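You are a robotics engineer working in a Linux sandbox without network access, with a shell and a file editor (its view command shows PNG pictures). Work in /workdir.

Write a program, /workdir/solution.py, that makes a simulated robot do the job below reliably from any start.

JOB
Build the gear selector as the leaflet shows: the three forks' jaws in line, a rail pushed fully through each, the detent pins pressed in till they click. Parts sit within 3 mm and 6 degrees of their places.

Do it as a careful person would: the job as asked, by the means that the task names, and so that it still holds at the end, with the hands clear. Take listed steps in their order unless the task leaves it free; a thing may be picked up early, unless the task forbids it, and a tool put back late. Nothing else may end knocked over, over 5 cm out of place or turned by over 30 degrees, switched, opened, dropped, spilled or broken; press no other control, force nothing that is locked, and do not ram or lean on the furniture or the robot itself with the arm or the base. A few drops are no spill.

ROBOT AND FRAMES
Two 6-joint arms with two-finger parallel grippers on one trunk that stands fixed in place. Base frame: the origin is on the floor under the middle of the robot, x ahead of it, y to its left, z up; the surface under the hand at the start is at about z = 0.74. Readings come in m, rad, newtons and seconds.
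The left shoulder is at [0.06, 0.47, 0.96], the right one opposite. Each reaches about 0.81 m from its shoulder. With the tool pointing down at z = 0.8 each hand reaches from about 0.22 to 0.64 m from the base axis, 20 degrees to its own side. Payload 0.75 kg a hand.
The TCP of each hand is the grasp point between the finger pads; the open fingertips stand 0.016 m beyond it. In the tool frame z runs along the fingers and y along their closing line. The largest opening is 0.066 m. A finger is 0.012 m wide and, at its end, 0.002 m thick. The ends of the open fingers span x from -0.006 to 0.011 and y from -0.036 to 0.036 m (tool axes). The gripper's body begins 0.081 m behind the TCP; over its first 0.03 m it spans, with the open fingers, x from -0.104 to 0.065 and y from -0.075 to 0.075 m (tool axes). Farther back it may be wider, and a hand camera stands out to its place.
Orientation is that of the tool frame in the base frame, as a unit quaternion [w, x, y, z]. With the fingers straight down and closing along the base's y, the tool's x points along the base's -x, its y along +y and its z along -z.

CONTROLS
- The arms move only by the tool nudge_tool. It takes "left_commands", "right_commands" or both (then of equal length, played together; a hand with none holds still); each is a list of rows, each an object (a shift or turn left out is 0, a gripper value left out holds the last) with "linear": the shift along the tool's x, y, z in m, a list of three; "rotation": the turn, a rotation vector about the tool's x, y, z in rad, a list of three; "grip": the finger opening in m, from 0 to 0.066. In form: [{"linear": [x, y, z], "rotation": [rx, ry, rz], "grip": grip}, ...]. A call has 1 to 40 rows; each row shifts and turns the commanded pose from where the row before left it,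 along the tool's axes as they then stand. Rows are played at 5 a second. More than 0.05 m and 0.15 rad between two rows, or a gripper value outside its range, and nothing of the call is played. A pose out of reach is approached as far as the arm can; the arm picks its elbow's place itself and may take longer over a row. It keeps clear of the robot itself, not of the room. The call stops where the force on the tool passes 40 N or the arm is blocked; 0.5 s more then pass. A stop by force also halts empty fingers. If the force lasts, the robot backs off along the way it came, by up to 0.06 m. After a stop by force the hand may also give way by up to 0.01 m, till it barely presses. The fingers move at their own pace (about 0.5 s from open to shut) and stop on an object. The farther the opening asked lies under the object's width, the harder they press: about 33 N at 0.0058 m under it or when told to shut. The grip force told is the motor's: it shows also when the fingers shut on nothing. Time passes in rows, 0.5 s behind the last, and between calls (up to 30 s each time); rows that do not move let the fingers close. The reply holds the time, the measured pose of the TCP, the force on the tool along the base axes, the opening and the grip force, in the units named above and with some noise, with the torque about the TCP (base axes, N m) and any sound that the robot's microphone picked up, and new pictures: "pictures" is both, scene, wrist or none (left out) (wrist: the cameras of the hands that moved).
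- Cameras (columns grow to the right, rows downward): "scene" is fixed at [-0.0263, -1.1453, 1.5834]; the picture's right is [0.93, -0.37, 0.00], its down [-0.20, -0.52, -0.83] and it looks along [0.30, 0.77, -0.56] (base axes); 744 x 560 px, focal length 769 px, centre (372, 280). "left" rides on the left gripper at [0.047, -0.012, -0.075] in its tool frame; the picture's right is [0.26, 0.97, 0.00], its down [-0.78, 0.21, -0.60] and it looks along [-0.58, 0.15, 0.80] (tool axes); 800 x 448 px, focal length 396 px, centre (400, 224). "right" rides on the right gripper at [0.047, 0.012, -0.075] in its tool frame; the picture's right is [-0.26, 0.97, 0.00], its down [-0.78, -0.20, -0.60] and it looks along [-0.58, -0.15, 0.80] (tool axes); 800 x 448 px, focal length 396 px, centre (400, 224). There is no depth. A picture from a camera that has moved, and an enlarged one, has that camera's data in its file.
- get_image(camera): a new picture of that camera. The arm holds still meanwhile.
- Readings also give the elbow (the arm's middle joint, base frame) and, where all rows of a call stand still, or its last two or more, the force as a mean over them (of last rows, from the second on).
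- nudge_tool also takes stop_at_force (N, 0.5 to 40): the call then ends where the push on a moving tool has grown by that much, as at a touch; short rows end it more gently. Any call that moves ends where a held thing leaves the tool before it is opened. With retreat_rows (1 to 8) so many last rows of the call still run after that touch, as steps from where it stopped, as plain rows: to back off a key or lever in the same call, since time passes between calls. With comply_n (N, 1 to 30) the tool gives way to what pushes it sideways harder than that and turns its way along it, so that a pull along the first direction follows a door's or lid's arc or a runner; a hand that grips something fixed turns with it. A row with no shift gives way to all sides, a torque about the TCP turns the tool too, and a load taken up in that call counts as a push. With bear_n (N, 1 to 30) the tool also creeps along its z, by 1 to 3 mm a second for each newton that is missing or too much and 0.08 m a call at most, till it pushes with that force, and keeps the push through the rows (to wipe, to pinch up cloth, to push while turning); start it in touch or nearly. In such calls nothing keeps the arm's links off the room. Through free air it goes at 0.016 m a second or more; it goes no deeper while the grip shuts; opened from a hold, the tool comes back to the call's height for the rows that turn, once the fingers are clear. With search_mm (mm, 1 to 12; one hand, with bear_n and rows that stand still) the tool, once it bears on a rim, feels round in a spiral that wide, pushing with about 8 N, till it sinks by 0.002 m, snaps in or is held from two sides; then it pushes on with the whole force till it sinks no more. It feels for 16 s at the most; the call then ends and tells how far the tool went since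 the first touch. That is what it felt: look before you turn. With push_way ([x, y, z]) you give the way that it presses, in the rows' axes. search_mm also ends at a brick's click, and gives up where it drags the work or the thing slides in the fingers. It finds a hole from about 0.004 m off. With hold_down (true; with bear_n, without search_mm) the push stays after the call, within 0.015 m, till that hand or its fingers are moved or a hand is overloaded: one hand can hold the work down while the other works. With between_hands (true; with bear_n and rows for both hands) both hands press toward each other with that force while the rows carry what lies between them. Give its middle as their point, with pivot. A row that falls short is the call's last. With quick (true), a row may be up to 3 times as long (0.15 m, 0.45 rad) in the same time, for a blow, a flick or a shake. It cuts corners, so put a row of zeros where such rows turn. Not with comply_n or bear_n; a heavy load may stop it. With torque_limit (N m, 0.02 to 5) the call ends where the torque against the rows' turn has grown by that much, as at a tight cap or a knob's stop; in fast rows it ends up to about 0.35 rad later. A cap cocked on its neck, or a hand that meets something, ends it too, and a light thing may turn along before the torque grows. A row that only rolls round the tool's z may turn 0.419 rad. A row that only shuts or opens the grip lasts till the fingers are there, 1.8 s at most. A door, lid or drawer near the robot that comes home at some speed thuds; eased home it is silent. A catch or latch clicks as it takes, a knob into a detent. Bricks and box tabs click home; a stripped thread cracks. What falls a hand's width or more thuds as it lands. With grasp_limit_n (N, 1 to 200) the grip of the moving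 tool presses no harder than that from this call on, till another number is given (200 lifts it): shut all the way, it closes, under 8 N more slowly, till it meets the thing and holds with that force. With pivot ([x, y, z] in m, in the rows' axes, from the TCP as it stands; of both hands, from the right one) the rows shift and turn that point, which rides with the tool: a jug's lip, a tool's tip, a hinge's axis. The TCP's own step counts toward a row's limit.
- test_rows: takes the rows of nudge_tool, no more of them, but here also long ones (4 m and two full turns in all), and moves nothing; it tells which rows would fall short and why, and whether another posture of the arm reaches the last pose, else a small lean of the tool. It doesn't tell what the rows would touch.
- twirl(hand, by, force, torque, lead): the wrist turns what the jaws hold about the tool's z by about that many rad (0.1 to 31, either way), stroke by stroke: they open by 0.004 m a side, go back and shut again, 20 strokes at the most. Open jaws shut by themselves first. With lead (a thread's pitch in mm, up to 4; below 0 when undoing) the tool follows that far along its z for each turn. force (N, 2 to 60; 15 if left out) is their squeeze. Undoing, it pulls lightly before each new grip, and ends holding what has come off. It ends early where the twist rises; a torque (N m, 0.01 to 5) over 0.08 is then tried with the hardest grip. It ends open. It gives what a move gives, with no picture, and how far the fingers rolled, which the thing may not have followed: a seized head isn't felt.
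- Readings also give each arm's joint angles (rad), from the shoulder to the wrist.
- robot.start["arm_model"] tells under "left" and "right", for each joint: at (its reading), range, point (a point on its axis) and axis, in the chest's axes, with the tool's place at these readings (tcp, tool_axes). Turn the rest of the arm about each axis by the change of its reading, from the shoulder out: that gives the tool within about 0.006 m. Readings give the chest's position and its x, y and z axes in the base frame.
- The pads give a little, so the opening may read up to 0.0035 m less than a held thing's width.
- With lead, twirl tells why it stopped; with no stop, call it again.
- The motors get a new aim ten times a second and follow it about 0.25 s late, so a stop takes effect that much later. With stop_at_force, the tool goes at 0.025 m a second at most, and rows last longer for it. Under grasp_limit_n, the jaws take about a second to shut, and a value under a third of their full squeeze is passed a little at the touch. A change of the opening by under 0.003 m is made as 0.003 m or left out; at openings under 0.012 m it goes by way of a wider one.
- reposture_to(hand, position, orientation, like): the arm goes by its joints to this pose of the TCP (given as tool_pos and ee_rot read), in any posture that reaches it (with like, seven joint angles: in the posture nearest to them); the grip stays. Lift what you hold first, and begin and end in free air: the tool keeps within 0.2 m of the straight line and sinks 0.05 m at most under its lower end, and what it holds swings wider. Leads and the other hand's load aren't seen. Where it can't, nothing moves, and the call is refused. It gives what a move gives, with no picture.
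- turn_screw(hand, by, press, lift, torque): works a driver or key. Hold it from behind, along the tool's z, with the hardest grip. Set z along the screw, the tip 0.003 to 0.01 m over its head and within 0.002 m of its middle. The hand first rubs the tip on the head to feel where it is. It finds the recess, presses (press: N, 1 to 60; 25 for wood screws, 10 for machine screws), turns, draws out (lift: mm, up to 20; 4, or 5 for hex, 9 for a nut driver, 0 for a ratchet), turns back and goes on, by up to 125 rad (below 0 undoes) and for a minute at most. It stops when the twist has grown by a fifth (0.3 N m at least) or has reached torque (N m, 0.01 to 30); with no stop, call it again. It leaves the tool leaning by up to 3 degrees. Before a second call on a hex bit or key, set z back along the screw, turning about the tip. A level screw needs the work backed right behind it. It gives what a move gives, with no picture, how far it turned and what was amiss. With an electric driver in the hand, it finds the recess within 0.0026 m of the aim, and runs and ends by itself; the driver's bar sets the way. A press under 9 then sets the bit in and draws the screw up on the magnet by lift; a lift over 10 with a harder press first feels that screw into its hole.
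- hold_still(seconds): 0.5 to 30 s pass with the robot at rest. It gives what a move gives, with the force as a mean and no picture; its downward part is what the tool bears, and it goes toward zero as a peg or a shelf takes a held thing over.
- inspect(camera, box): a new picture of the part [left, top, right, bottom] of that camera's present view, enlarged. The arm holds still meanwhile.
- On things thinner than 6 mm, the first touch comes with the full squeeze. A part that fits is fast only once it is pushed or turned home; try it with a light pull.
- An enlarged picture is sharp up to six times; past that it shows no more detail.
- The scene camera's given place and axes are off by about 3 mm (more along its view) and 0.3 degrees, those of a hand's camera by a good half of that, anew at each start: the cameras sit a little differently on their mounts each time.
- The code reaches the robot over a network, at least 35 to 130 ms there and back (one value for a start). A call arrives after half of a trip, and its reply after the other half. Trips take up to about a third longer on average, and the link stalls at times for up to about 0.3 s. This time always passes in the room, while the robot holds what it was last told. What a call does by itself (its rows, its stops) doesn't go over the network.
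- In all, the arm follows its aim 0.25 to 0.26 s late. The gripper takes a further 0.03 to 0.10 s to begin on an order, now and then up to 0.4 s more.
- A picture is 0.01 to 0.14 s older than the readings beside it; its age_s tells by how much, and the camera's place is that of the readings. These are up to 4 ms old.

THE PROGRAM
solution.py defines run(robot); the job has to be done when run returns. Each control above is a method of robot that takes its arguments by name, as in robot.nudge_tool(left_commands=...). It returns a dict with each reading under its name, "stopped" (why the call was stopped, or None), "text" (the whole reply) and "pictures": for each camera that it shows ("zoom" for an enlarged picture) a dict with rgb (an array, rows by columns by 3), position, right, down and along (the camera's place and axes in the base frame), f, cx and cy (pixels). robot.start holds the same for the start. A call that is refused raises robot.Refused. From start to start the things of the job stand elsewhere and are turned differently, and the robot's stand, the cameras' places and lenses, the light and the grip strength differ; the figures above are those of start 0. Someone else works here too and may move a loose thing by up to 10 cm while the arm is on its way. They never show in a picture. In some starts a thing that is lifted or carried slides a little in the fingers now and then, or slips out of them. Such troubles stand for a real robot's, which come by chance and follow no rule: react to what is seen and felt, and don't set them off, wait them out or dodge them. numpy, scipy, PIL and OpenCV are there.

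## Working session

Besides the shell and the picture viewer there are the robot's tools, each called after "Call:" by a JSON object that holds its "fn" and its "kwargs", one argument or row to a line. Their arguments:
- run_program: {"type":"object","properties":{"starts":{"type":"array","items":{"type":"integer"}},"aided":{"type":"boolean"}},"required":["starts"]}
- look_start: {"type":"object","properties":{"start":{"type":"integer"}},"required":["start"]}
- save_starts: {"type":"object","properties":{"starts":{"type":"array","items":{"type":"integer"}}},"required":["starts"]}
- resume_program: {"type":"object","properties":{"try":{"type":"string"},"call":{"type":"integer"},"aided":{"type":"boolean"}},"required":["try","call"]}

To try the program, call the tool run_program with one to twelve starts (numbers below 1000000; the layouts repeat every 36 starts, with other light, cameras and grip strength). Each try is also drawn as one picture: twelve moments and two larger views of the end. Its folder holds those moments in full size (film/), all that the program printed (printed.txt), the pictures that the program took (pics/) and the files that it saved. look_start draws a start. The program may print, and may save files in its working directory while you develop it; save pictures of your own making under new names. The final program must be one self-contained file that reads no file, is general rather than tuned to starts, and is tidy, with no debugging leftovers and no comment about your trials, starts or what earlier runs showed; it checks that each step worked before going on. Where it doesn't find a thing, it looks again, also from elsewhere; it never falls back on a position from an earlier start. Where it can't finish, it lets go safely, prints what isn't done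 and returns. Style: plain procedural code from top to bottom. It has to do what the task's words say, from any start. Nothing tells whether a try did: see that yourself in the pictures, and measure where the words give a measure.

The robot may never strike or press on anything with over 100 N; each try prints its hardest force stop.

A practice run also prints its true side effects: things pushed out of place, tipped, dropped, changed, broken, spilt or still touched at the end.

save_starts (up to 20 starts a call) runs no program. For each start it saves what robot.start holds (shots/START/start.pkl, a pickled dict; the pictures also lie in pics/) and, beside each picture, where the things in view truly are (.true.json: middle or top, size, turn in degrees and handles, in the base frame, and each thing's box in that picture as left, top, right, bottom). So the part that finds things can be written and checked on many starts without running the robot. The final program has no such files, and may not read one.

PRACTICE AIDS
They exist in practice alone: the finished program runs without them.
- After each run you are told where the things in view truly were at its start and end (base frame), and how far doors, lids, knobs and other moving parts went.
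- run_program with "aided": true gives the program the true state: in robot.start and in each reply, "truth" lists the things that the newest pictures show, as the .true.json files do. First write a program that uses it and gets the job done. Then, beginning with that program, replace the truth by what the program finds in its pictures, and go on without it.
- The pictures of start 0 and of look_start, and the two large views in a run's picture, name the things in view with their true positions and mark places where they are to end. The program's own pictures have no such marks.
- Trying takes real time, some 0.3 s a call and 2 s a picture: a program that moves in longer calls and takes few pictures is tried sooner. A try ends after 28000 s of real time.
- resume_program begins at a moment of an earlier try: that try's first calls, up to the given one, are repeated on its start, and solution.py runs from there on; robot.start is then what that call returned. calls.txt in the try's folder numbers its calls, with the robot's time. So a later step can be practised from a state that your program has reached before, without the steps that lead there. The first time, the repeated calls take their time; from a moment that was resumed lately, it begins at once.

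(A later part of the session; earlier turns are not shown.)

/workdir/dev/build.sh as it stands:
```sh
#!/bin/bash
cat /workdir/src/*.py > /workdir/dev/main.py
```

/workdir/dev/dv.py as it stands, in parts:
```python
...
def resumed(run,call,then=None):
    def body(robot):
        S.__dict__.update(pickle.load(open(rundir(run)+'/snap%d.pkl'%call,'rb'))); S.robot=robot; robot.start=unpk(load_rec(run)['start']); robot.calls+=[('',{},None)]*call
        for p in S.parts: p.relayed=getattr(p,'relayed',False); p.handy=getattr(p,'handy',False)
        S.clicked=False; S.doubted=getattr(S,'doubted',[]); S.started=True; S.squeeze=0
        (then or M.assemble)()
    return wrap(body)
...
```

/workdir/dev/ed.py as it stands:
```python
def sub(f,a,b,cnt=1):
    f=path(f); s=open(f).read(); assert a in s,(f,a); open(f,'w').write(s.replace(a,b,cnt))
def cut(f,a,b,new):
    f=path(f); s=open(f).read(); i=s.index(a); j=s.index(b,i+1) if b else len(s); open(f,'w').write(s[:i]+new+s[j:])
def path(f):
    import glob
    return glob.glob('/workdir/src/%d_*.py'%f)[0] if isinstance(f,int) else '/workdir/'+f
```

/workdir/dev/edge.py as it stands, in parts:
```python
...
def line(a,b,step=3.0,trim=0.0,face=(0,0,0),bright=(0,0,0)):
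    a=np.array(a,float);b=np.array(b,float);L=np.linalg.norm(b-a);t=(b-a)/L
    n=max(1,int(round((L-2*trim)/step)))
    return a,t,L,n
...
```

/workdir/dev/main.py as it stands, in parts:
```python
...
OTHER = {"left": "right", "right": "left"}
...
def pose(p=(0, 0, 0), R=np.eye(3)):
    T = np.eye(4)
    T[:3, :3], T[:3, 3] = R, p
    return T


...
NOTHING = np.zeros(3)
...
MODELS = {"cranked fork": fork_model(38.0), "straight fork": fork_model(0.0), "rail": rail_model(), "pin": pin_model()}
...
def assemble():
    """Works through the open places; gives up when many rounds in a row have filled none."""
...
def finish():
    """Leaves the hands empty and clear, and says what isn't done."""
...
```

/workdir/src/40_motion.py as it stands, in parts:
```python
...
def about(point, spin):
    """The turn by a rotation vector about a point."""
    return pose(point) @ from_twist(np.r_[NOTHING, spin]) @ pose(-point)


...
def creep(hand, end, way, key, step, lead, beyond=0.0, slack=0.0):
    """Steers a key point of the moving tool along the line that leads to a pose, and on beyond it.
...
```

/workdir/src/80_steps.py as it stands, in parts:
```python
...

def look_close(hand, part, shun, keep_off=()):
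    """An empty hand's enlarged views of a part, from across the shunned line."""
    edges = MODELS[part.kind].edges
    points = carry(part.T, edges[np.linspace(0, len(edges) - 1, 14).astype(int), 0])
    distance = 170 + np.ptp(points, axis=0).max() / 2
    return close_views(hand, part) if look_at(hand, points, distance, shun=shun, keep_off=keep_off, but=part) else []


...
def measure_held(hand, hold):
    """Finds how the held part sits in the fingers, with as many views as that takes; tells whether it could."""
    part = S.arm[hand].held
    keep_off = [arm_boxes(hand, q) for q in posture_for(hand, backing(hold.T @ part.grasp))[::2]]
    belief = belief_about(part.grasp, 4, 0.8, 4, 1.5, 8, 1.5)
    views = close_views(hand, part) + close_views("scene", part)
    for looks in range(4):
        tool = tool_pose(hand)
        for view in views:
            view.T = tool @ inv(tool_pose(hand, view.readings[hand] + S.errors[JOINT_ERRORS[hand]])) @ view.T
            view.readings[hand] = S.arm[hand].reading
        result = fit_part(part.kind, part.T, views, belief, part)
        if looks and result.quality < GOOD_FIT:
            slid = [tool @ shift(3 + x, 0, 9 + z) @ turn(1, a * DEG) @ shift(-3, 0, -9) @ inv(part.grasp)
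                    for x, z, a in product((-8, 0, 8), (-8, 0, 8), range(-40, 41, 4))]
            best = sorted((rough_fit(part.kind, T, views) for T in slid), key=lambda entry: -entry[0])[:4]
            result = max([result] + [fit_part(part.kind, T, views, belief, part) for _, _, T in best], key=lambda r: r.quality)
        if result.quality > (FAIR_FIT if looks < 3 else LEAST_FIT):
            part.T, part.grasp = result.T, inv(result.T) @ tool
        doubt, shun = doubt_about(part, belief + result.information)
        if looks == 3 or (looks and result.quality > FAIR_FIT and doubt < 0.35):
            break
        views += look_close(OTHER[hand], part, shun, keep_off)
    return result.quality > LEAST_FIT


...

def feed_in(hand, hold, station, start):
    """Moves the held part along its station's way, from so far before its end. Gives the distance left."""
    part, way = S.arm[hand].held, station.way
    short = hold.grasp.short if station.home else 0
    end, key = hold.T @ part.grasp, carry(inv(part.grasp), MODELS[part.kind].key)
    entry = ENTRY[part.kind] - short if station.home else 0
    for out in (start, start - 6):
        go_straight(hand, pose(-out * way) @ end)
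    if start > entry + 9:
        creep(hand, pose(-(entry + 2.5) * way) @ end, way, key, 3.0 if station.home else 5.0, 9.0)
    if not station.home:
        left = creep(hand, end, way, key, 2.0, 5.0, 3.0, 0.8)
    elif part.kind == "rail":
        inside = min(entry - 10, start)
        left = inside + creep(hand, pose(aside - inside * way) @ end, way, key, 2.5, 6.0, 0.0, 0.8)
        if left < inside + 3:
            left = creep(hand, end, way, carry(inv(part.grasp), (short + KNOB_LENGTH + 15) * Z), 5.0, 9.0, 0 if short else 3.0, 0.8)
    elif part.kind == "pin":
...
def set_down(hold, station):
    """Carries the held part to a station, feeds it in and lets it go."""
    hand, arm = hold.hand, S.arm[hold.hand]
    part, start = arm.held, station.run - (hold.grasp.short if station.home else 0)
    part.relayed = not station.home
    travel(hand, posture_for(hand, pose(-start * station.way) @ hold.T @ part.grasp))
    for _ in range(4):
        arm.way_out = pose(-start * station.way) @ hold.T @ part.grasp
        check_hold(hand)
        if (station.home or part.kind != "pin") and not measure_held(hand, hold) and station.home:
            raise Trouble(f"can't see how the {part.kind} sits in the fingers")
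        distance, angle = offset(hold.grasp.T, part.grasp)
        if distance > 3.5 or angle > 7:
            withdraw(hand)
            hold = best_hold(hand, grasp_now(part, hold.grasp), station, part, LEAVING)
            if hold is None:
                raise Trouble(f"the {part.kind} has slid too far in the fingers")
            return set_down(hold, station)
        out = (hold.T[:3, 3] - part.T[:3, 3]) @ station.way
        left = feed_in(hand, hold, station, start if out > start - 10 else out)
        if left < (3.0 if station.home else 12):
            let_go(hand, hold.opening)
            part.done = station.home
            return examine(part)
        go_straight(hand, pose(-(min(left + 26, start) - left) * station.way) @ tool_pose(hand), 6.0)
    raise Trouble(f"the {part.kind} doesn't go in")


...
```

```bash
cd /workdir; export OMP_NUM_THREADS=1 OPENBLAS_NUM_THREADS=1; cat > tmp/e1.py <<'EOF'
from ed import *
sub(80,'''def look_close(hand, part, shun, keep_off=()):
    """An empty hand's enlarged views of a part, from across the shunned line."""
    edges = MODELS[part.kind].edges
''','''def look_close(hand, part, shun, keep_off=(), front_half=False):
    """An empty hand's enlarged views of a part, from across the shunned line."""
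    model = MODELS[part.kind]
    edges = model.edges[model.edges[:, 0, 2] > model.middle[2]] if front_half else model.edges
''')
sub(80,'''        views += look_close(OTHER[hand], part, shun, keep_off)''','''        views += look_close(OTHER[hand], part, shun, keep_off, front_half=looks > 0 and part.kind == "rail")''')
sub(80,'''def feed_in(hand, hold, station, start):
    """Moves the held part along its station's way, from so far before its end. Gives the distance left."""''','''def feed_in(hand, hold, station, start, aside=NOTHING):
    """Moves the held part along its station's way, from so far before its end, and up to the mouth of its
    place a little aside. Gives the distance left.
    """''')
sub(80,'''        creep(hand, pose(-(entry + 2.5) * way) @ end, way, key,''','''        creep(hand, pose(aside - (entry + 2.5) * way) @ end, way, key,''')
sub(80,'''    """Carries the held part to a station, feeds it in and lets it go."""''','''    """Carries the held part to a station, feeds it in and lets it go. A rail that keeps catching is aimed round about."""''')
sub(80,'''    for _ in range(4):
        arm.way_out = pose(-start''','''    for aside in (NOTHING, NOTHING, -1.5 * Z, -1.5 * X, 1.5 * Z, 1.5 * X) if part.kind == "rail" else [NOTHING] * 4:
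        arm.way_out = pose(-start''')
sub(80,'''start if out > start - 10 else out)''','''start if out > start - 10 else out, aside)''')
EOF
PYTHONPATH=dev python3 tmp/e1.py; bash dev/build.sh; sed -n '/^def feed_in/,/^def lay_down/p' src/80_steps.py
```

```text
def feed_in(hand, hold, station, start, aside=NOTHING):
    """Moves the held part along its station's way, from so far before its end, and up to the mouth of its
    place a little aside. Gives the distance left.
    """
    part, way = S.arm[hand].held, station.way
    short = hold.grasp.short if station.home else 0
    end, key = hold.T @ part.grasp, carry(inv(part.grasp), MODELS[part.kind].key)
    entry = ENTRY[part.kind] - short if station.home else 0
    for out in (start, start - 6):
        go_straight(hand, pose(-out * way) @ end)
    if start > entry + 9:
        creep(hand, pose(aside - (entry + 2.5) * way) @ end, way, key, 3.0 if station.home else 5.0, 9.0)
    if not station.home:
        left = creep(hand, end, way, key, 2.0, 5.0, 3.0, 0.8)
    elif part.kind == "rail":
        inside = min(entry - 10, start)
        left = inside + creep(hand, pose(aside - inside * way) @ end, way, key, 2.5, 6.0, 0.0, 0.8)
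        if left < inside + 3:
            left = creep(hand, end, way, carry(inv(part.grasp), (short + KNOB_LENGTH + 15) * Z), 5.0, 9.0, 0 if short else 3.0, 0.8)
    elif part.kind == "pin":
        if creep(hand, end, way, key, 2.0, 2.5, 0.0, 0.8) > 0.5:
            feel_in(hand, way)
        gap = shortfall(part, station) if measure_held(hand, hold) else None
        left = gap - short + 1 if gap is not None and part.T[:3, 2] @ way > np.cos(10 * DEG) else 6.0
    else:
        left = creep(hand, end, way, key, 2.0, 5.0, 3.0, 0.8)
        if left > SEATED[part.kind]:
            stir(hand, way, key)
            left = creep(hand, end, way, key, 2.0, 2.5, 3.0, 0.8)
    check_hold(hand)
    return left


def set_down(hold, station):
    """Carries the held part to a station, feeds it in and lets it go. A rail that keeps catching is aimed round about."""
    hand, arm = hold.hand, S.arm[hold.hand]
    part, start = arm.held, station.run - (hold.grasp.short if station.home else 0)
    part.relayed = not station.home
    travel(hand, posture_for(hand, pose(-start * station.way) @ hold.T @ part.grasp))
    for aside in (NOTHING, NOTHING, -1.5 * Z, -1.5 * X, 1.5 * Z, 1.5 * X) if part.kind == "rail" else [NOTHING] * 4:
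        arm.way_out = pose(-start * station.way) @ hold.T @ part.grasp
        check_hold(hand)
        if (station.home or part.kind != "pin") and not measure_held(hand, hold) and station.home:
            raise Trouble(f"can't see how the {part.kind} sits in the fingers")
        distance, angle = offset(hold.grasp.T, part.grasp)
        if distance > 3.5 or angle > 7:
            withdraw(hand)
            hold = best_hold(hand, grasp_now(part, hold.grasp), station, part, LEAVING)
            if hold is None:
                raise Trouble(f"the {part.kind} has slid too far in the fingers")
            return set_down(hold, station)
        out = (hold.T[:3, 3] - part.T[:3, 3]) @ station.way
        left = feed_in(hand, hold, station, start if out > start - 10 else out, aside)
        if left < (3.0 if station.home else 12):
            let_go(hand, hold.opening)
            part.done = station.home
            return examine(part)
        go_straight(hand, pose(-(min(left + 26, start) - left) * station.way) @ tool_pose(hand), 6.0)
    raise Trouble(f"the {part.kind} doesn't go in")


def lay_down(hand):
```

Call:
{"fn": "resume_program", "kwargs": {
  "try": "034_start179",
  "call": 540
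}}

```text
start 179: the program ran to its end; ended at 1931 s after 657 calls; force stops 0; side effects: none; picture: runs/036_start179/film.png
truly, at the start (base frame, m): cranked fork middle [0.505, 0.225, 0.799], turned 0.0 degrees; straight fork middle [0.319, 0.202, 0.795], turned 127.0 degrees; cranked fork middle [0.565, 0.225, 0.799], turned 0.0 degrees; shift rail middle [0.398, -0.158, 0.747], turned -17.0 degrees; shift rail middle [0.426, -0.27, 0.749], turned 170.0 degrees; shift rail middle [0.579, -0.041, 0.747], turned 95.0 degrees; detent pin middle [0.435, 0.312, 0.749], turned -147.0 degrees; detent pin middle [0.279, 0.083, 0.749], turned 6.0 degrees; detent pin middle [0.62, 0.142, 0.749], turned 21.0 degrees
truly, at the end (base frame, m): cranked fork middle [0.412, 0.012, 0.815], turned -90.0 degrees; straight fork middle [0.42, -0.03, 0.815], turned -90.0 degrees; cranked fork middle [0.427, -0.072, 0.815], turned 90.0 degrees; shift rail middle [0.458, -0.023, 0.78], turned -90.0 degrees; shift rail middle [0.42, -0.023, 0.78], turned -90.0 degrees; shift rail middle [0.382, -0.023, 0.78], turned -90.0 degrees; detent pin middle [0.435, 0.312, 0.749], turned -147.0 degrees; detent pin middle [0.279, 0.083, 0.749], turned 6.0 degrees; detent pin middle [0.62, 0.142, 0.749], turned 21.0 degrees
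```

```bash
cd /workdir; grep "measure_held\|crept.*feed_in\|MOVE\|PUSH\|TROUB" runs/036_start179/log.txt | cut -c1-130; grep -B12 -A6 "slid too far" runs/034_start167/log.txt | grep -v "view call" | cut -c1-160;  grep -v "view call\|  step\|^part" runs/034_start163/log.txt | grep -B14 -A22 "no way to bring" | cut -c1-160
```

```text
MOVE 546 rai r c1.1(0.4+0.7) w12 tilt 16/14 z69 cpu 10
  measure_held 571 rail q 0.69 n 25 doubt 5.50 [-0.1 -0.2 -1.6 -0.1  0.   0.3] r0.69
  measure_held 577 rail q 0.55 n 132 doubt 1.31 [ 0.2 -0.3 -0.5  0.1  0.3 -0.3] r0.72 l0.71 l0.41
  measure_held 582 rail q 0.46 n 327 doubt 0.32 [ 0.1  0.6  0.4 -0.1 -0.4  0.4] r0.71 l0.69 l0.40 l0.45 l0.37
 crept 589 feed_in left 0.1
 crept 595 feed_in left -0.2
 crept 620 feed_in left -0.4
PUSH_RAIL 647
  measure_held 669 rail q 0.47 n 45 doubt 1.17 [ 0.5  0.3 -0.6 -0.3 -0.5 -0.3] r0.59 s0.27
  measure_held 674 rail q 0.44 n 195 doubt 0.47 [-0.8 -0.3  1.3 -0.1  0.2 -0.1] r0.58 s0.30 l0.49 l0.38
  measure_held 680 rail q 0.45 n 309 doubt 0.48 [-0.1 -0.   0.   0.  -0.1  0. ] r0.57 s0.31 l0.50 l0.39 l0.54 l0.42
  measure_held 685 rail q 0.45 n 429 doubt 0.45 [-0.1 -0.1  0.   0.  -0.1  0. ] r0.56 s0.31 l0.50 l0.39 l0.55 l0.42 l0.52 l0.42
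 crept 686 feed_in left -5.7
 crept 700 feed_in left -1.2
MOVE 728 rai r c1.2(0.4+0.8) w12 tilt 16/16 z69 cpu 24
  measure_held 750 rail q 0.66 n 25 doubt 5.41 [-0.1  0.  -0.7 -0.   0.4  0.1] r0.66
  measure_held 756 rail q 0.57 n 150 doubt 1.13 [-0.5 -0.2  0.6  0.1 -0.1 -0.2] r0.68 l0.73 l0.40
  measure_held 761 rail q 0.45 n 284 doubt 0.41 [ 0.4  0.3  0.2 -0.1 -0.2  0.3] r0.71 l0.71 l0.40 l0.43 l0.26
  measure_held 765 rail q 0.41 n 372 doubt 0.35 [ 0.3  0.   0.  -0.  -0.1  0. ] r0.71 l0.71 l0.39 l0.42 l0.26 l0.28
 crept 774 feed_in left -0.7
 crept 780 feed_in left -0.9
 crept 806 feed_in left -0.5
PUSH_RAIL 833
  measure_held 853 rail q 0.62 n 25 doubt 2.55 [ 1.  -0.2 -2.7  0.6  1.1  0.6] r0.62
  measure_held 859 rail q 0.27 n 136 doubt 1.99 [-1.3  0.2  2.8 -0.2 -0.1 -0.2] r0.56 l0.30 l0.10
  measure_held 859 rail q 0.46 n 137 doubt 1.56 [-1.2 -0.   3.  -0.9 -1.5 -0.8] r0.53 l0.41 l0.50
  measure_held 859 rail q 0.27 n 132 doubt 1.52 [-1.4  0.2  3.5  0.9  1.8  0.7] r0.58 l0.29 l0.10
  measure_held 859 rail q 0.30 n 137 doubt 1.79 [-1.2  0.1  2.9  0.  -1.2  0. ] r0.58 l0.32 l0.14
  measure_held 859 rail q 0.29 n 103 doubt 2.90 [-1.5  0.3  3.6 -0.7  5.8 -0.6] r0.54 l0.29 l0.04
  measure_held 863 rail q 0.43 n 185 doubt 0.42 [-0.1  0.1  0.2  0.  -0.2  0. ] r0.54 l0.41 l0.53 l0.30
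  measure_held 867 rail q 0.40 n 232 doubt 0.36 [-0.  -0.   0.1 -0.  -0.  -0. ] r0.54 l0.40 l0.53 l0.30 l0.29
 crept 868 feed_in left -6.0
 crept 882 feed_in left -1.1
MOVE 910 rai r RELAY c8.9(2.9+0.6) w12 tilt 21/15 z124 cpu 40
  measure_held 935 rail q 0.09 n 139 doubt 2.04 [ 0.2 -0.9  5.5 -0.4  4.4  1.4] r0.20 s0.06
  measure_held 940 rail q 0.10 n 272 doubt 0.64 [ 0.4  0.1 -1.5 -0.1 -0.3  0.2] r0.31 s0.06 l0.06 l0.17
  measure_held 940 rail q 0.50 n 288 doubt 0.39 [ 1.   0.2  2.5 -0.1 -6.1  0.2] r0.28 s0.50 l0.62 l0.40
  measure_held 940 rail q 0.49 n 287 doubt 0.39 [ 1.2  0.2  2.6 -0.1 -6.1  0.2] r0.28 s0.51 l0.61 l0.35
  measure_held 940 rail q 0.46 n 288 doubt 0.41 [ 1.1  0.2  2.8 -0.1 -5.9  0.2] r0.28 s0.50 l0.58 l0.28
  measure_held 940 rail q 0.45 n 289 doubt 0.42 [ 0.6  0.5  3.3 -0.1 -5.7  0.2] r0.04 s0.50 l0.59 l0.30
  measure_held 945 rail q 0.43 n 462 doubt 0.27 [ 0.1  0.  -0.  -0.  -0.1  0. ] r0.29 s0.50 l0.62 l0.40 l0.49 l0.23
 crept 952 feed_in left -0.1
 crept 958 feed_in left -0.2
MOVE 987 rai r c1.2(0.4+0.9) w12 tilt 14/14 z69 cpu 50
  measure_held 1009 rail q 0.73 n 27 doubt 5.01 [ 1.1 -0.4  0.6 -0.1 -5.5  0.4] r0.73
  measure_held 1015 rail q 0.52 n 127 doubt 1.57 [-0.3 -0.1  0.2 -0.   0.2  0. ] r0.72 l0.58 l0.27
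  measure_held 1021 rail q 0.42 n 256 doubt 0.41 [-0.1  0.6 -0.2 -0.1 -0.1  0.2] r0.71 l0.58 l0.42 l0.45 l0.21
  measure_held 1026 rail q 0.42 n 403 doubt 0.34 [ 0.4  0.   0.   0.  -0.1 -0. ] r0.71 l0.58 l0.42 l0.45 l0.19 l0.56 l0.37
 crept 1034 feed_in left -0.6
 crept 1039 feed_in left -0.7
 crept 1064 feed_in left 8.1
  measure_held 1071 rail q 0.70 n 26 doubt 4.74 [-0.1 -0.4 -0.4 -0.1  1.5  0.1] r0.70
  measure_held 1076 rail q 0.48 n 176 doubt 1.32 [ 0.1 -0.5  0.1  0.1 -0.1 -0.4] r0.69 l0.62 l0.32
  measure_held 1080 rail q 0.47 n 245 doubt 0.52 [ 0.3  0.3  0.2 -0.1 -0.3  0.4] r0.72 l0.61 l0.32 l0.45
  measure_held 1084 rail q 0.47 n 313 doubt 0.43 [ 0.1  0.   0.  -0.  -0.   0. ] r0.72 l0.61 l0.32 l0.46 l0.47
 crept 1085 feed_in left -3.7
 crept 1092 feed_in left -0.1
PUSH_RAIL 1114
  measure_held 1136 rail q 0.40 n 38 doubt 1.08 [-0.5 -0.4  1.2 -0.3  0.  -0.3] r0.49 s0.26
  measure_held 1141 rail q 0.47 n 158 doubt 0.44 [-0.5  0.4 -0.1  0.4  0.   0.4] r0.50 s0.23 l0.47 l0.51
  measure_held 1146 rail q 0.47 n 305 doubt 0.45 [ 0.2  0.  -0.1  0.  -0.2  0. ] r0.48 s0.24 l0.47 l0.50 l0.53 l0.40
  measure_held 1151 rail q 0.47 n 461 doubt 0.42 [ 0.1  0.  -0.1 -0.  -0.1 -0. ] r0.47 s0.26 l0.47 l0.49 l0.52 l0.40 l0.53 l0.41
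 crept 1152 feed_in left -5.8
 crept 1167 feed_in left -1.3
    step 398 behind 0.0 left 0.0 side [ 0.3 -0.1  0. ] rot [-2.  0.  1.] F [1. 1. 3.] 
 crept 398 take_hold left 0.0
 grip 399 right 0 -> 10.4
  measure_held 408 cranked fork q 0.14 n 405 doubt 0.46 [ 0.8  1.3 -0.1  1.1 -0.7 -0.4] r0.16 s0.13
  measure_held 412 cranked fork q 0.13 n 729 doubt 0.30 [ 0.7  1.2  1.2  0.9 -0.4 -0. ] r0.18 s0.13 l0.12
  measure_held 412 cranked fork q 0.45 n 778 doubt 0.28 [-0.6  0.4 12.1 -0.1  7.2 -0.1] r0.50 s0.38 l0.49
  measure_held 412 cranked fork q 0.45 n 783 doubt 0.28 [-0.4  0.4 12.1 -0.1  7.  -0.2] r0.49 s0.37 l0.50
  measure_held 412 cranked fork q 0.44 n 776 doubt 0.28 [-0.9  0.4 12.  -0.2  7.5 -0. ] r0.50 s0.38 l0.47
  measure_held 412 cranked fork q 0.45 n 777 doubt 0.28 [-0.8  0.4 12.  -0.2  7.4 -0.1] r0.50 s0.38 l0.48
TROUBLE in set_down 413 the cranked fork has slid too far in the fingers
  SOUND 414 heard: thud
TROUBLE in set_down 415 the right arm was stopped: stopped in row 13 (right hand): the held thing left the tool; the commanded pose is now the measured one
TROUBLE in tidy_up 415 the cranked fork has slipped out of the fingers
SURVEY 417
  refit 1408 pin q 0.69 n 297 doubt 0.36 [-0.1 -0.1  0.1  0.1  0.1 -0. ] s0.67 r0.62 r0.78
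  refit 1408 pin q 0.69 n 297 doubt 0.36 [-0.1 -0.1  0.1  0.1  0.1  0. ] s0.67 r0.62 r0.78
  refit 1408 pin q 0.69 n 297 doubt 0.36 [-0.1 -0.1  0.1  0.1  0.1  0. ] s0.67 r0.62 r0.78
  refit 1408 pin q 0.69 n 297 doubt 0.36 [-0.1 -0.1  0.1  0.1  0.1  0. ] s0.67 r0.62 r0.77
  refit 1408 pin q 0.69 n 297 doubt 0.36 [-0.1 -0.1  0.1  0.1  0.1  0. ] s0.67 r0.62 r0.77
 examined 1408 pin [ 0.1 70.  62.5] [-0. -0. -1.] short 0.5315165031181692 [0.1 0.1 0.5]
SURVEY 1415
  refit 1456 pin q 0.55 n 264 doubt 0.46 [ 1.1 -0.5 -0.1  0.1 -1.8  0. ] s0.58 r0.53
  refit 1456 pin q 0.55 n 264 doubt 0.46 [ 1.2 -0.5 -0.1  0.  -1.8  0.1] s0.58 r0.53
  refit 1460 pin q 0.55 n 396 doubt 0.41 [ 0.1 -0.   0.   0.  -0.5 -0. ] s0.57 r0.53 r0.54
  refit 1460 pin q 0.55 n 396 doubt 0.41 [ 0.1 -0.   0.   0.  -0.5  0. ] s0.56 r0.53 r0.54
  refit 1464 pin q 0.54 n 528 doubt 0.32 [-0.5  0.   0.5  0.1  0.2 -0. ] s0.57 r0.53 r0.54 r0.52
  refit 1464 pin q 0.54 n 526 doubt 0.32 [-0.6  0.   0.5  0.1  0.2  0. ] s0.57 r0.53 r0.54 r0.52
 examined 1464 pin [-194.7   78.2   10.1] [-0.07 -1.   -0.01] short None 
TROUBLE in work_on 1466 no way to bring a pin to its place
MOVE 1472 pin r RELAY c6.3(0.4+0.6) w27 tilt 7/0 z13 cpu 268
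  refit 1476 pin q 0.71 n 101 doubt 0.96 [ 0.6 -0.1  1.  -0.2  0.3 -0. ] r0.71
 crept 1486 take_hold left -0.8
 grip 1487 right 0 -> 26.4
 crept 1501 feed_in left -0.7
 crept 1505 feed_in left 0.2
 grip 1507 right 37.5 -> 37.4
  refit 1517 pin q 0.59 n 262 doubt 0.43 [-1.8  2.4  1.4 -0.2  0.4  0. ] s0.66 r0.53
  refit 1517 pin q 0.59 n 263 doubt 0.43 [-1.8  2.4  1.4  0.   0.5 44.9] s0.64 r0.54
  refit 1521 pin q 0.57 n 393 doubt 0.35 [-0.1 -0.2  0.  -0.1  0.2  0. ] s0.65 r0.53 r0.52
  refit 1521 pin q 0.57 n 394 doubt 0.35 [-0.1 -0.2  0.   0.   0.2 44.9] s0.64 r0.54 r0.52
 examined 1521 pin [ -23.  -231.5    9.2] [-0.28  0.96 -0.01] short None 
MOVE 1528 pin r c2.8(0.6+2.2) w18 tilt 44/45 z4 cpu 277
  refit 1532 pin q 0.50 n 134 doubt 0.95 [-0.1 -0.1 -0.3 -0.1 -0.1 -0. ] r0.50
 crept 1543 take_hold left -1.9
 grip 1544 right 0 -> 16.5
  measure_held 1552 pin q 0.84 n 46 doubt 0.75 [ 0.7 -0.  -1.7  0.4 -1.7  0.4] r0.84
  measure_held 1557 pin q 0.71 n 109 doubt 0.37 [-0.2 -0.   0.1 -0.6  0.6 -0.6] r0.82 l0.64
  measure_held 1561 pin q 0.68 n 177 doubt 0.36 [-0.1 -0.1  0.1 -0.3  0.1 -0.3] r0.81 l0.64 l0.64
  measure_held 1565 pin q 0.67 n 248 doubt 0.36 [-0.  -0.1  0.  -0.1  0.  -0.1] r0.82 l0.64 l0.65 l0.63
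 crept 1571 feed_in left -0.3
 crept 1576 feed_in left 5.0
```

```bash
cd /workdir/dev; export OMP_NUM_THREADS=1 OPENBLAS_NUM_THREADS=1; cat t68.py; time python3 t68.py 033_start143 1269 | tail -20; cat t43.py; cat t64.py | head -60
```

```text
# plan at a snapshot: RUN call
from dv import *
at(sys.argv[1],int(sys.argv[2])); t=time.process_time()
m=plan(open_places()[0][0]); print(m and describe(m),S.squeeze,time.process_time()-t)
rai l DRAG c3.4(1.6+0.0) w18 tilt 29/29 z9 0 4.8596945080000005
# planner only: walks through the job, teleporting parts
from dv import *
for n in map(int,sys.argv[1:]):
    fake_state(n); t0=time.process_time(); out=[]
    for step in range(24):
        todo=open_places()
        if not todo: break
        m=plan(todo[0][0])
        if m is None:
            out.append('FAIL %s %s'%(todo[0][0].kind,[(middle_of(p).round().tolist(),len(holds_at(resting(p.kind,p.T),p,TAKING))) for p in S.parts if p.kind==todo[0][0].kind and not p.done])); break
        m.part.T=m.station.T if m.station.home else m.leave.T; m.part.relayed=not m.station.home
        out.append('%s%s%s%.0f'%(m.part.kind[0],m.take.hand[0],'' if m.station.home else '=' if m.dragged else '~',m.cost)+'!'*int(S.squeeze/.7))
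    print(n,'cpu %d'%(time.process_time()-t0),' '.join(out),flush=True)
# planner on dropped parts:  a b | list of seeds
from drop import *
from multiprocessing import Pool
C=sum((pickle.load(open(f,'rb')) for f in sorted(glob.glob('/workdir/tmp/drops*.pkl'))),[]); C={c['seed']:c for c in C}
def walk(seed):
    c=C[seed]; part=load(c); place=PLACES[c['k']]; t=time.process_time(); out=[]; pos=middle_of(part).round().astype(int).tolist(); up=part.T[2,:3].round(1).tolist()
    if is_in_a_place(part): return seed,True,'in place'
    others=[p for p in loose_parts(part.kind) if p is not part]
    # let the dropped part be the last of its kind that is left
    last=max(k for k,p in enumerate(PLACES) if p.kind==part.kind); ok=False; nt=len(takes_of(part))
    for step in range(14):
        todo=open_places()
        if part.done: ok=True; break
        m=plan(todo[0][0])
        if m is None: out.append('FAIL'); break
        m.part.T=m.station.T if m.station.home else m.leave.T; m.part.relayed=not m.station.home
        out.append('%s%s%s%.0f'%(m.part.kind[0].upper() if m.part is part else m.part.kind[0],m.take.hand[0],'' if m.station.home else '=' if m.dragged else '~',m.cost)+'!'*int(S.squeeze/.7))
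    return seed,ok,'%s k%d %s up %s takes %d cpu %d %s'%(part.kind[:3],c['k'],pos,up,nt,time.process_time()-t,' '.join(out))
if __name__=='__main__':
    seeds=list(range(int(sys.argv[2]),int(sys.argv[3]))) if sys.argv[1]=='r' else list(map(int,sys.argv[1:]))
    bad=[]
    with Pool(2) as P:
        for seed,ok,text in P.imap_unordered(walk,seeds):
            if not ok: bad.append(seed)
            if not ok or sys.argv[1]!='r': print(seed,text,flush=True)
    print('failed',len(bad),'of',len(seeds),':',*sorted(bad))
real	0m8.014s
user	0m7.309s
sys	0m0.643s
```

```bash
cd /workdir; cat > solution.py <<'EOF'
import os; os.environ['OMP_NUM_THREADS']=os.environ['OPENBLAS_NUM_THREADS']='1'
import sys; sys.path.insert(0,'/workdir/dev'); import dv
run=dv.resumed('033_start143',1269,lambda:(dv.M.assemble(),dv.M.finish()))
EOF
```

```text
(no output)
```

Call:
{"fn": "resume_program", "kwargs": {
  "try": "033_start143",
  "call": 1269
}}

```text
start 143: the program ran to its end; ended at 3421 s after 745 calls; force stops 0; side effects: none; picture: runs/037_start143/film.png
truly, at the start (base frame, m): cranked fork middle [0.505, 0.225, 0.799], turned 0.0 degrees; straight fork middle [0.319, 0.202, 0.795], turned 127.0 degrees; cranked fork middle [0.565, 0.225, 0.799], turned 0.0 degrees; shift rail middle [0.398, -0.158, 0.747], turned -17.0 degrees; shift rail middle [0.426, -0.27, 0.749], turned 170.0 degrees; shift rail middle [0.579, -0.041, 0.747], turned 95.0 degrees; detent pin middle [0.435, 0.312, 0.749], turned -147.0 degrees; detent pin middle [0.279, 0.083, 0.749], turned 6.0 degrees; detent pin middle [0.62, 0.142, 0.749], turned 21.0 degrees
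truly, at the end (base frame, m): cranked fork middle [0.412, 0.012, 0.815], turned -90.0 degrees; straight fork middle [0.42, -0.03, 0.815], turned -90.0 degrees; cranked fork middle [0.427, -0.072, 0.815], turned 90.0 degrees; shift rail middle [0.458, -0.023, 0.78], turned -90.0 degrees; shift rail middle [0.42, -0.023, 0.78], turned -90.0 degrees; shift rail middle [0.382, -0.023, 0.78], turned -90.0 degrees; detent pin middle [0.458, 0.06, 0.798], turned 82.0 degrees; detent pin middle [0.382, 0.06, 0.799], turned 77.0 degrees; detent pin middle [0.42, 0.06, 0.799], turned 89.0 degrees
Trouble: the left arm was stopped: stopped in row 35 (left hand): the held thing left the tool; the commanded pose is now the measured one
Trouble: the rail has slipped out of the fingers
The gear selector is built.
```

```bash
cd /workdir; grep -v "view call\|^part\|  refit\|measure_held" runs/037_start143/log.txt | cut -c1-130 | awk '/MOVE/{n++} n<2 || !/ step /' | head -90
```

```text
MOVE 1275 rai l DRAG c3.4(1.6+0.0) w18 tilt 29/29 z9 cpu 9
    step 1280 behind 0.0 left 29.2 side [-1.4  0.6 -0.6] rot [-5.  5.  4.] F [-9.  6.  2.] 
    step 1281 behind 0.0 left 25.7 side [ 1.7 -1.2  0.9] rot [-8. -2.  8.] F [-12.   7.   2.] 
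    step 1282 behind 0.0 left 21.2 side [-0.9 -0.5  0.1] rot [ 0. -0. -0.] F [-7.  4.  3.] 
    step 1283 behind 0.0 left 18.3 side [-1.   0.5 -0.4] rot [ 1. -1.  0.] F [-5.  5.  3.] 
    step 1284 behind 0.0 left 13.7 side [-0.4  0.8 -0.5] rot [-0. -2. -1.] F [-10.   6.   3.] 
    step 1285 behind 0.0 left 9.1 side [ 1.1  1.2 -0.4] rot [-0. -6.  0.] F [-11.   7.   2.] 
    step 1286 behind 0.0 left 5.0 side [ 0.1 -0.7  0.4] rot [-1. -6. -1.] F [-12.   7.   3.] 
    step 1287 behind 0.0 left 2.2 side [-0.3  0.1 -0.1] rot [ 0. -5. -1.] F [-11.   7.   2.] 
    step 1288 behind 0.0 left 0.4 side [ 0.6 -0.1  0.2] rot [-1. -7. -1.] F [-11.   8.   3.] 
    step 1289 behind 0.0 left 0.0 side [ 1.4 -0.5  0.5] rot [-2. -8. -1.] F [-12.   8.   4.] 
    step 1290 behind 0.2 left -0.2 side [ 1.5 -0.3  0.5] rot [-4. -7.  2.] F [ 6. -1.  9.] 
    step 1291 behind 0.0 left -0.1 side [ 1.4 -0.3  0.4] rot [-7. -7.  6.] F [2. 2. 6.] 
    step 1292 behind 0.1 left -0.1 side [ 1.4 -0.4  0.5] rot [-6. -8.  5.] F [-2.  2.  5.] 
 crept 1292 take_hold left -0.1
 grip 1293 left 0 -> 17.2
    play taken up
    step 1295 behind 0.0 left 58.4 side [-3.5 -0.3 -2. ] rot [  5.   1. -12.] F [13. -9. -2.] 
    step 1296 behind 3.6 left 53.2 side [-4.1 -0.3 -1.9] rot [  5.   4. -16.] F [11. -9. -3.] 
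    step 1297 behind 1.9 left 46.2 side [-2.4 -0.2 -2.1] rot [ 6.  3. -2.] F [12. -8. -3.] 
    step 1298 behind 0.0 left 39.5 side [-0.6 -0.1 -2.1] rot [ 8.  1. -2.] F [10. -7. -4.] 
    step 1299 behind 0.0 left 33.2 side [-0.3 -0.  -2.3] rot [-4.  5.  0.] F [11. -9. -4.] 
    step 1300 behind 0.0 left 26.4 side [-0.1 -0.  -2.1] rot [-2.  8.  1.] F [12. -8. -4.] 
    step 1301 behind 0.0 left 20.9 side [-0.8 -0.1 -2.2] rot [-0. -1.  3.] F [11. -8. -3.] 
    step 1302 behind 0.0 left 14.1 side [-0.9 -0.1 -2.2] rot [2. 3. 3.] F [11. -7. -5.] 
    step 1303 behind 0.0 left 7.1 side [-0.4 -0.  -2.1] rot [2. 5. 4.] F [12. -6. -6.] 
    step 1304 behind 0.0 left 2.3 side [-0.6 -0.  -2.1] rot [2. 6. 4.] F [11. -6. -5.] 
    step 1305 behind 0.0 left -1.0 side [-1.4 -0.1 -1.6] rot [4. 7. 4.] F [11. -7. -7.] 
 crept 1305 drag left -1.0
 grip 1307 left 27 -> 26.9
 examined 1319 rail [154.6  30.3   7.8] [ 0.09 -1.   -0.01] short None 
MOVE 1326 rai l RELAY c3.4(1.2+0.9) w12 tilt 29/29 z68 cpu 16
 crept 1341 take_hold left -0.9
 grip 1342 left 0 -> 10.9
  SOUND 1344 heard: thud
TROUBLE in set_down 1345 the left arm was stopped: stopped in row 35 (left hand): the held thing left the tool; the commanded pose
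TROUBLE in tidy_up 1345 the rail has slipped out of the fingers
SURVEY 1347
 examined 1372 rail [-146.4 -100.9    8.6] [-0.13 -0.99 -0.01] short None 
MOVE 1379 rai r c1.3(0.4+0.9) w12 tilt 14/14 z69 cpu 33
 crept 1393 take_hold left -0.6
 grip 1394 right 0 -> 11.3
 crept 1425 feed_in left 0.0
 crept 1432 feed_in left -0.4
 crept 1458 feed_in left -0.9
 grip 1460 right 22 -> 22.2
 examined 1479 rail [-38.2 -80.5  40.3] [0. 1. 0.] short 66.23405164868133 [ -0.4 -66.2   0.2]
PUSH_RAIL 1486
 crept 1501 take_hold left -0.2
 grip 1502 right 0 -> 17.2
 crept 1524 feed_in left -4.6
 crept 1539 feed_in left -1.8
 grip 1541 right 28 -> 28.1
 examined 1562 rail [-38.  -13.6  40. ] [-0.  1.  0.] short -0.7035743295230645 [ 0.   0.7 -0.2]
MOVE 1569 pin l c3.1(0.9+2.2) w18 tilt 44/45 z4 cpu 59
    play taken up
 crept 1584 take_hold left -0.2
 grip 1585 left 0 -> 16.4
 crept 1611 feed_in left -1.3
 crept 1617 feed_in left 2.5
 felt 1618 stopped in row 3 (left hand): it sank and bears again, or is held from two sides; the commanded pose is now the measure
 grip 1638 left 28 -> 28.5
 examined 1654 pin [38.1 69.5 68.8] [ 0.    0.04 -1.  ] short 6.80307798332845 [ 0.1 -1.   6.8]
PRESS_PIN 1661
 crept 1673 press_pin left -0.9
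 crept 1675 press_pin left -0.9
    lean 1676 [39.  74.3 77.6] F [ 4. -4. 16.] lag [ 5. -6.  6. -1. -1.  1.] q [ -795.   931.   835.    14.  1387. -2358.]
    lean 1677 [38.9 74.3 77.6] F [ 2. -2. 17.] lag [  5. -16.   6.  -1.   2.   1.] q [ -795.   930.   836.    14.  1386. -2358.]
    lean 1678 [39.2 74.5 77.5] F [ 2. -0. 22.] lag [  5. -27.   6.  -1.   2.   3.] q [ -794.   929.   838.    14.  1384. -2356.]
    lean 1679 [39.4 74.5 76.9] F [-8.  8. 21.] lag [  5. -37.   7.  -2.   0.   3.] q [ -795.   929.   840.    15.  1381. -2356.]
    lean 1680 [39.  74.6 76.1] F [-1.  2. 22.] lag [  5. -46.  -3.  -2.   0.   3.] q [ -795.   933.   834.    14.  1386. -2356.]
  SOUND 1681 heard: snap
    lean 1681 [38.2 74.4 72.2] F [-10.  10.  22.] lag [  4. -48. -12.  -3.   2.   2.] q [ -796.   944.   828.    14.  1390. -2357.
 examined 1697 pin [38.  70.3 62.7] [ 0. -0. -1.] short 0.7491190921381303 [-0.1  0.3  0.7]
MOVE 1704 pin l c4.7(2.1+2.6) w18 tilt 34/54 z4 cpu 82
 crept 1718 take_hold left -0.8
 grip 1719 left 0 -> 16.4
 crept 1740 feed_in left -1.2
 crept 1745 feed_in left 3.4
 felt 1746 stopped in row 3 (left hand): it sank and bears again, or is held from two sides; the commanded pose is now the measure
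 grip 1763 left 28 -> 27.7
 examined 1778 pin [ 0.3 69.5 69.1] [-0.02  0.03 -1.  ] short 7.084533461325506 [ 0.4 -0.9  7.1]
PRESS_PIN 1785
 crept 1796 press_pin left -0.7
 crept 1797 press_pin left -1.0
    lean 1798 [-0.7 73.9 77.7] F [ 0. -2. 14.] lag [ 1. -4.  6. -1.  1. -3.] q [ -848.   812.  1062.    17.  1284. -2411.]
    lean 1799 [-0.7 73.8 77.8] F [-4.  5. 13.] lag [  2. -15.   5.  -1.   2.  -2.] q [ -848.   812.  1062.    14.  1284. -2410.]
    lean 1800 [-0.9 74.2 77. ] F [ 2. -2. 17.] lag [  2. -26.   2.  -2.  -2.  -1.] q [ -848.   813.  1063.    15.  1285. -2409.]
    lean 1801 [-1.  74.1 76.5] F [-5.  5. 19.] lag [  2. -34.  -1.  -2.   1.  -1.] q [ -847.   815.  1061.    14.  1285. -2409.]
    lean 1802 [-1.4 74.3 76. ] F [-4.  5. 20.] lag [  2. -46.  -4.  -3.  -3.  -1.] q [ -847.   815.  1062.    13.  1286. -2409.]
```

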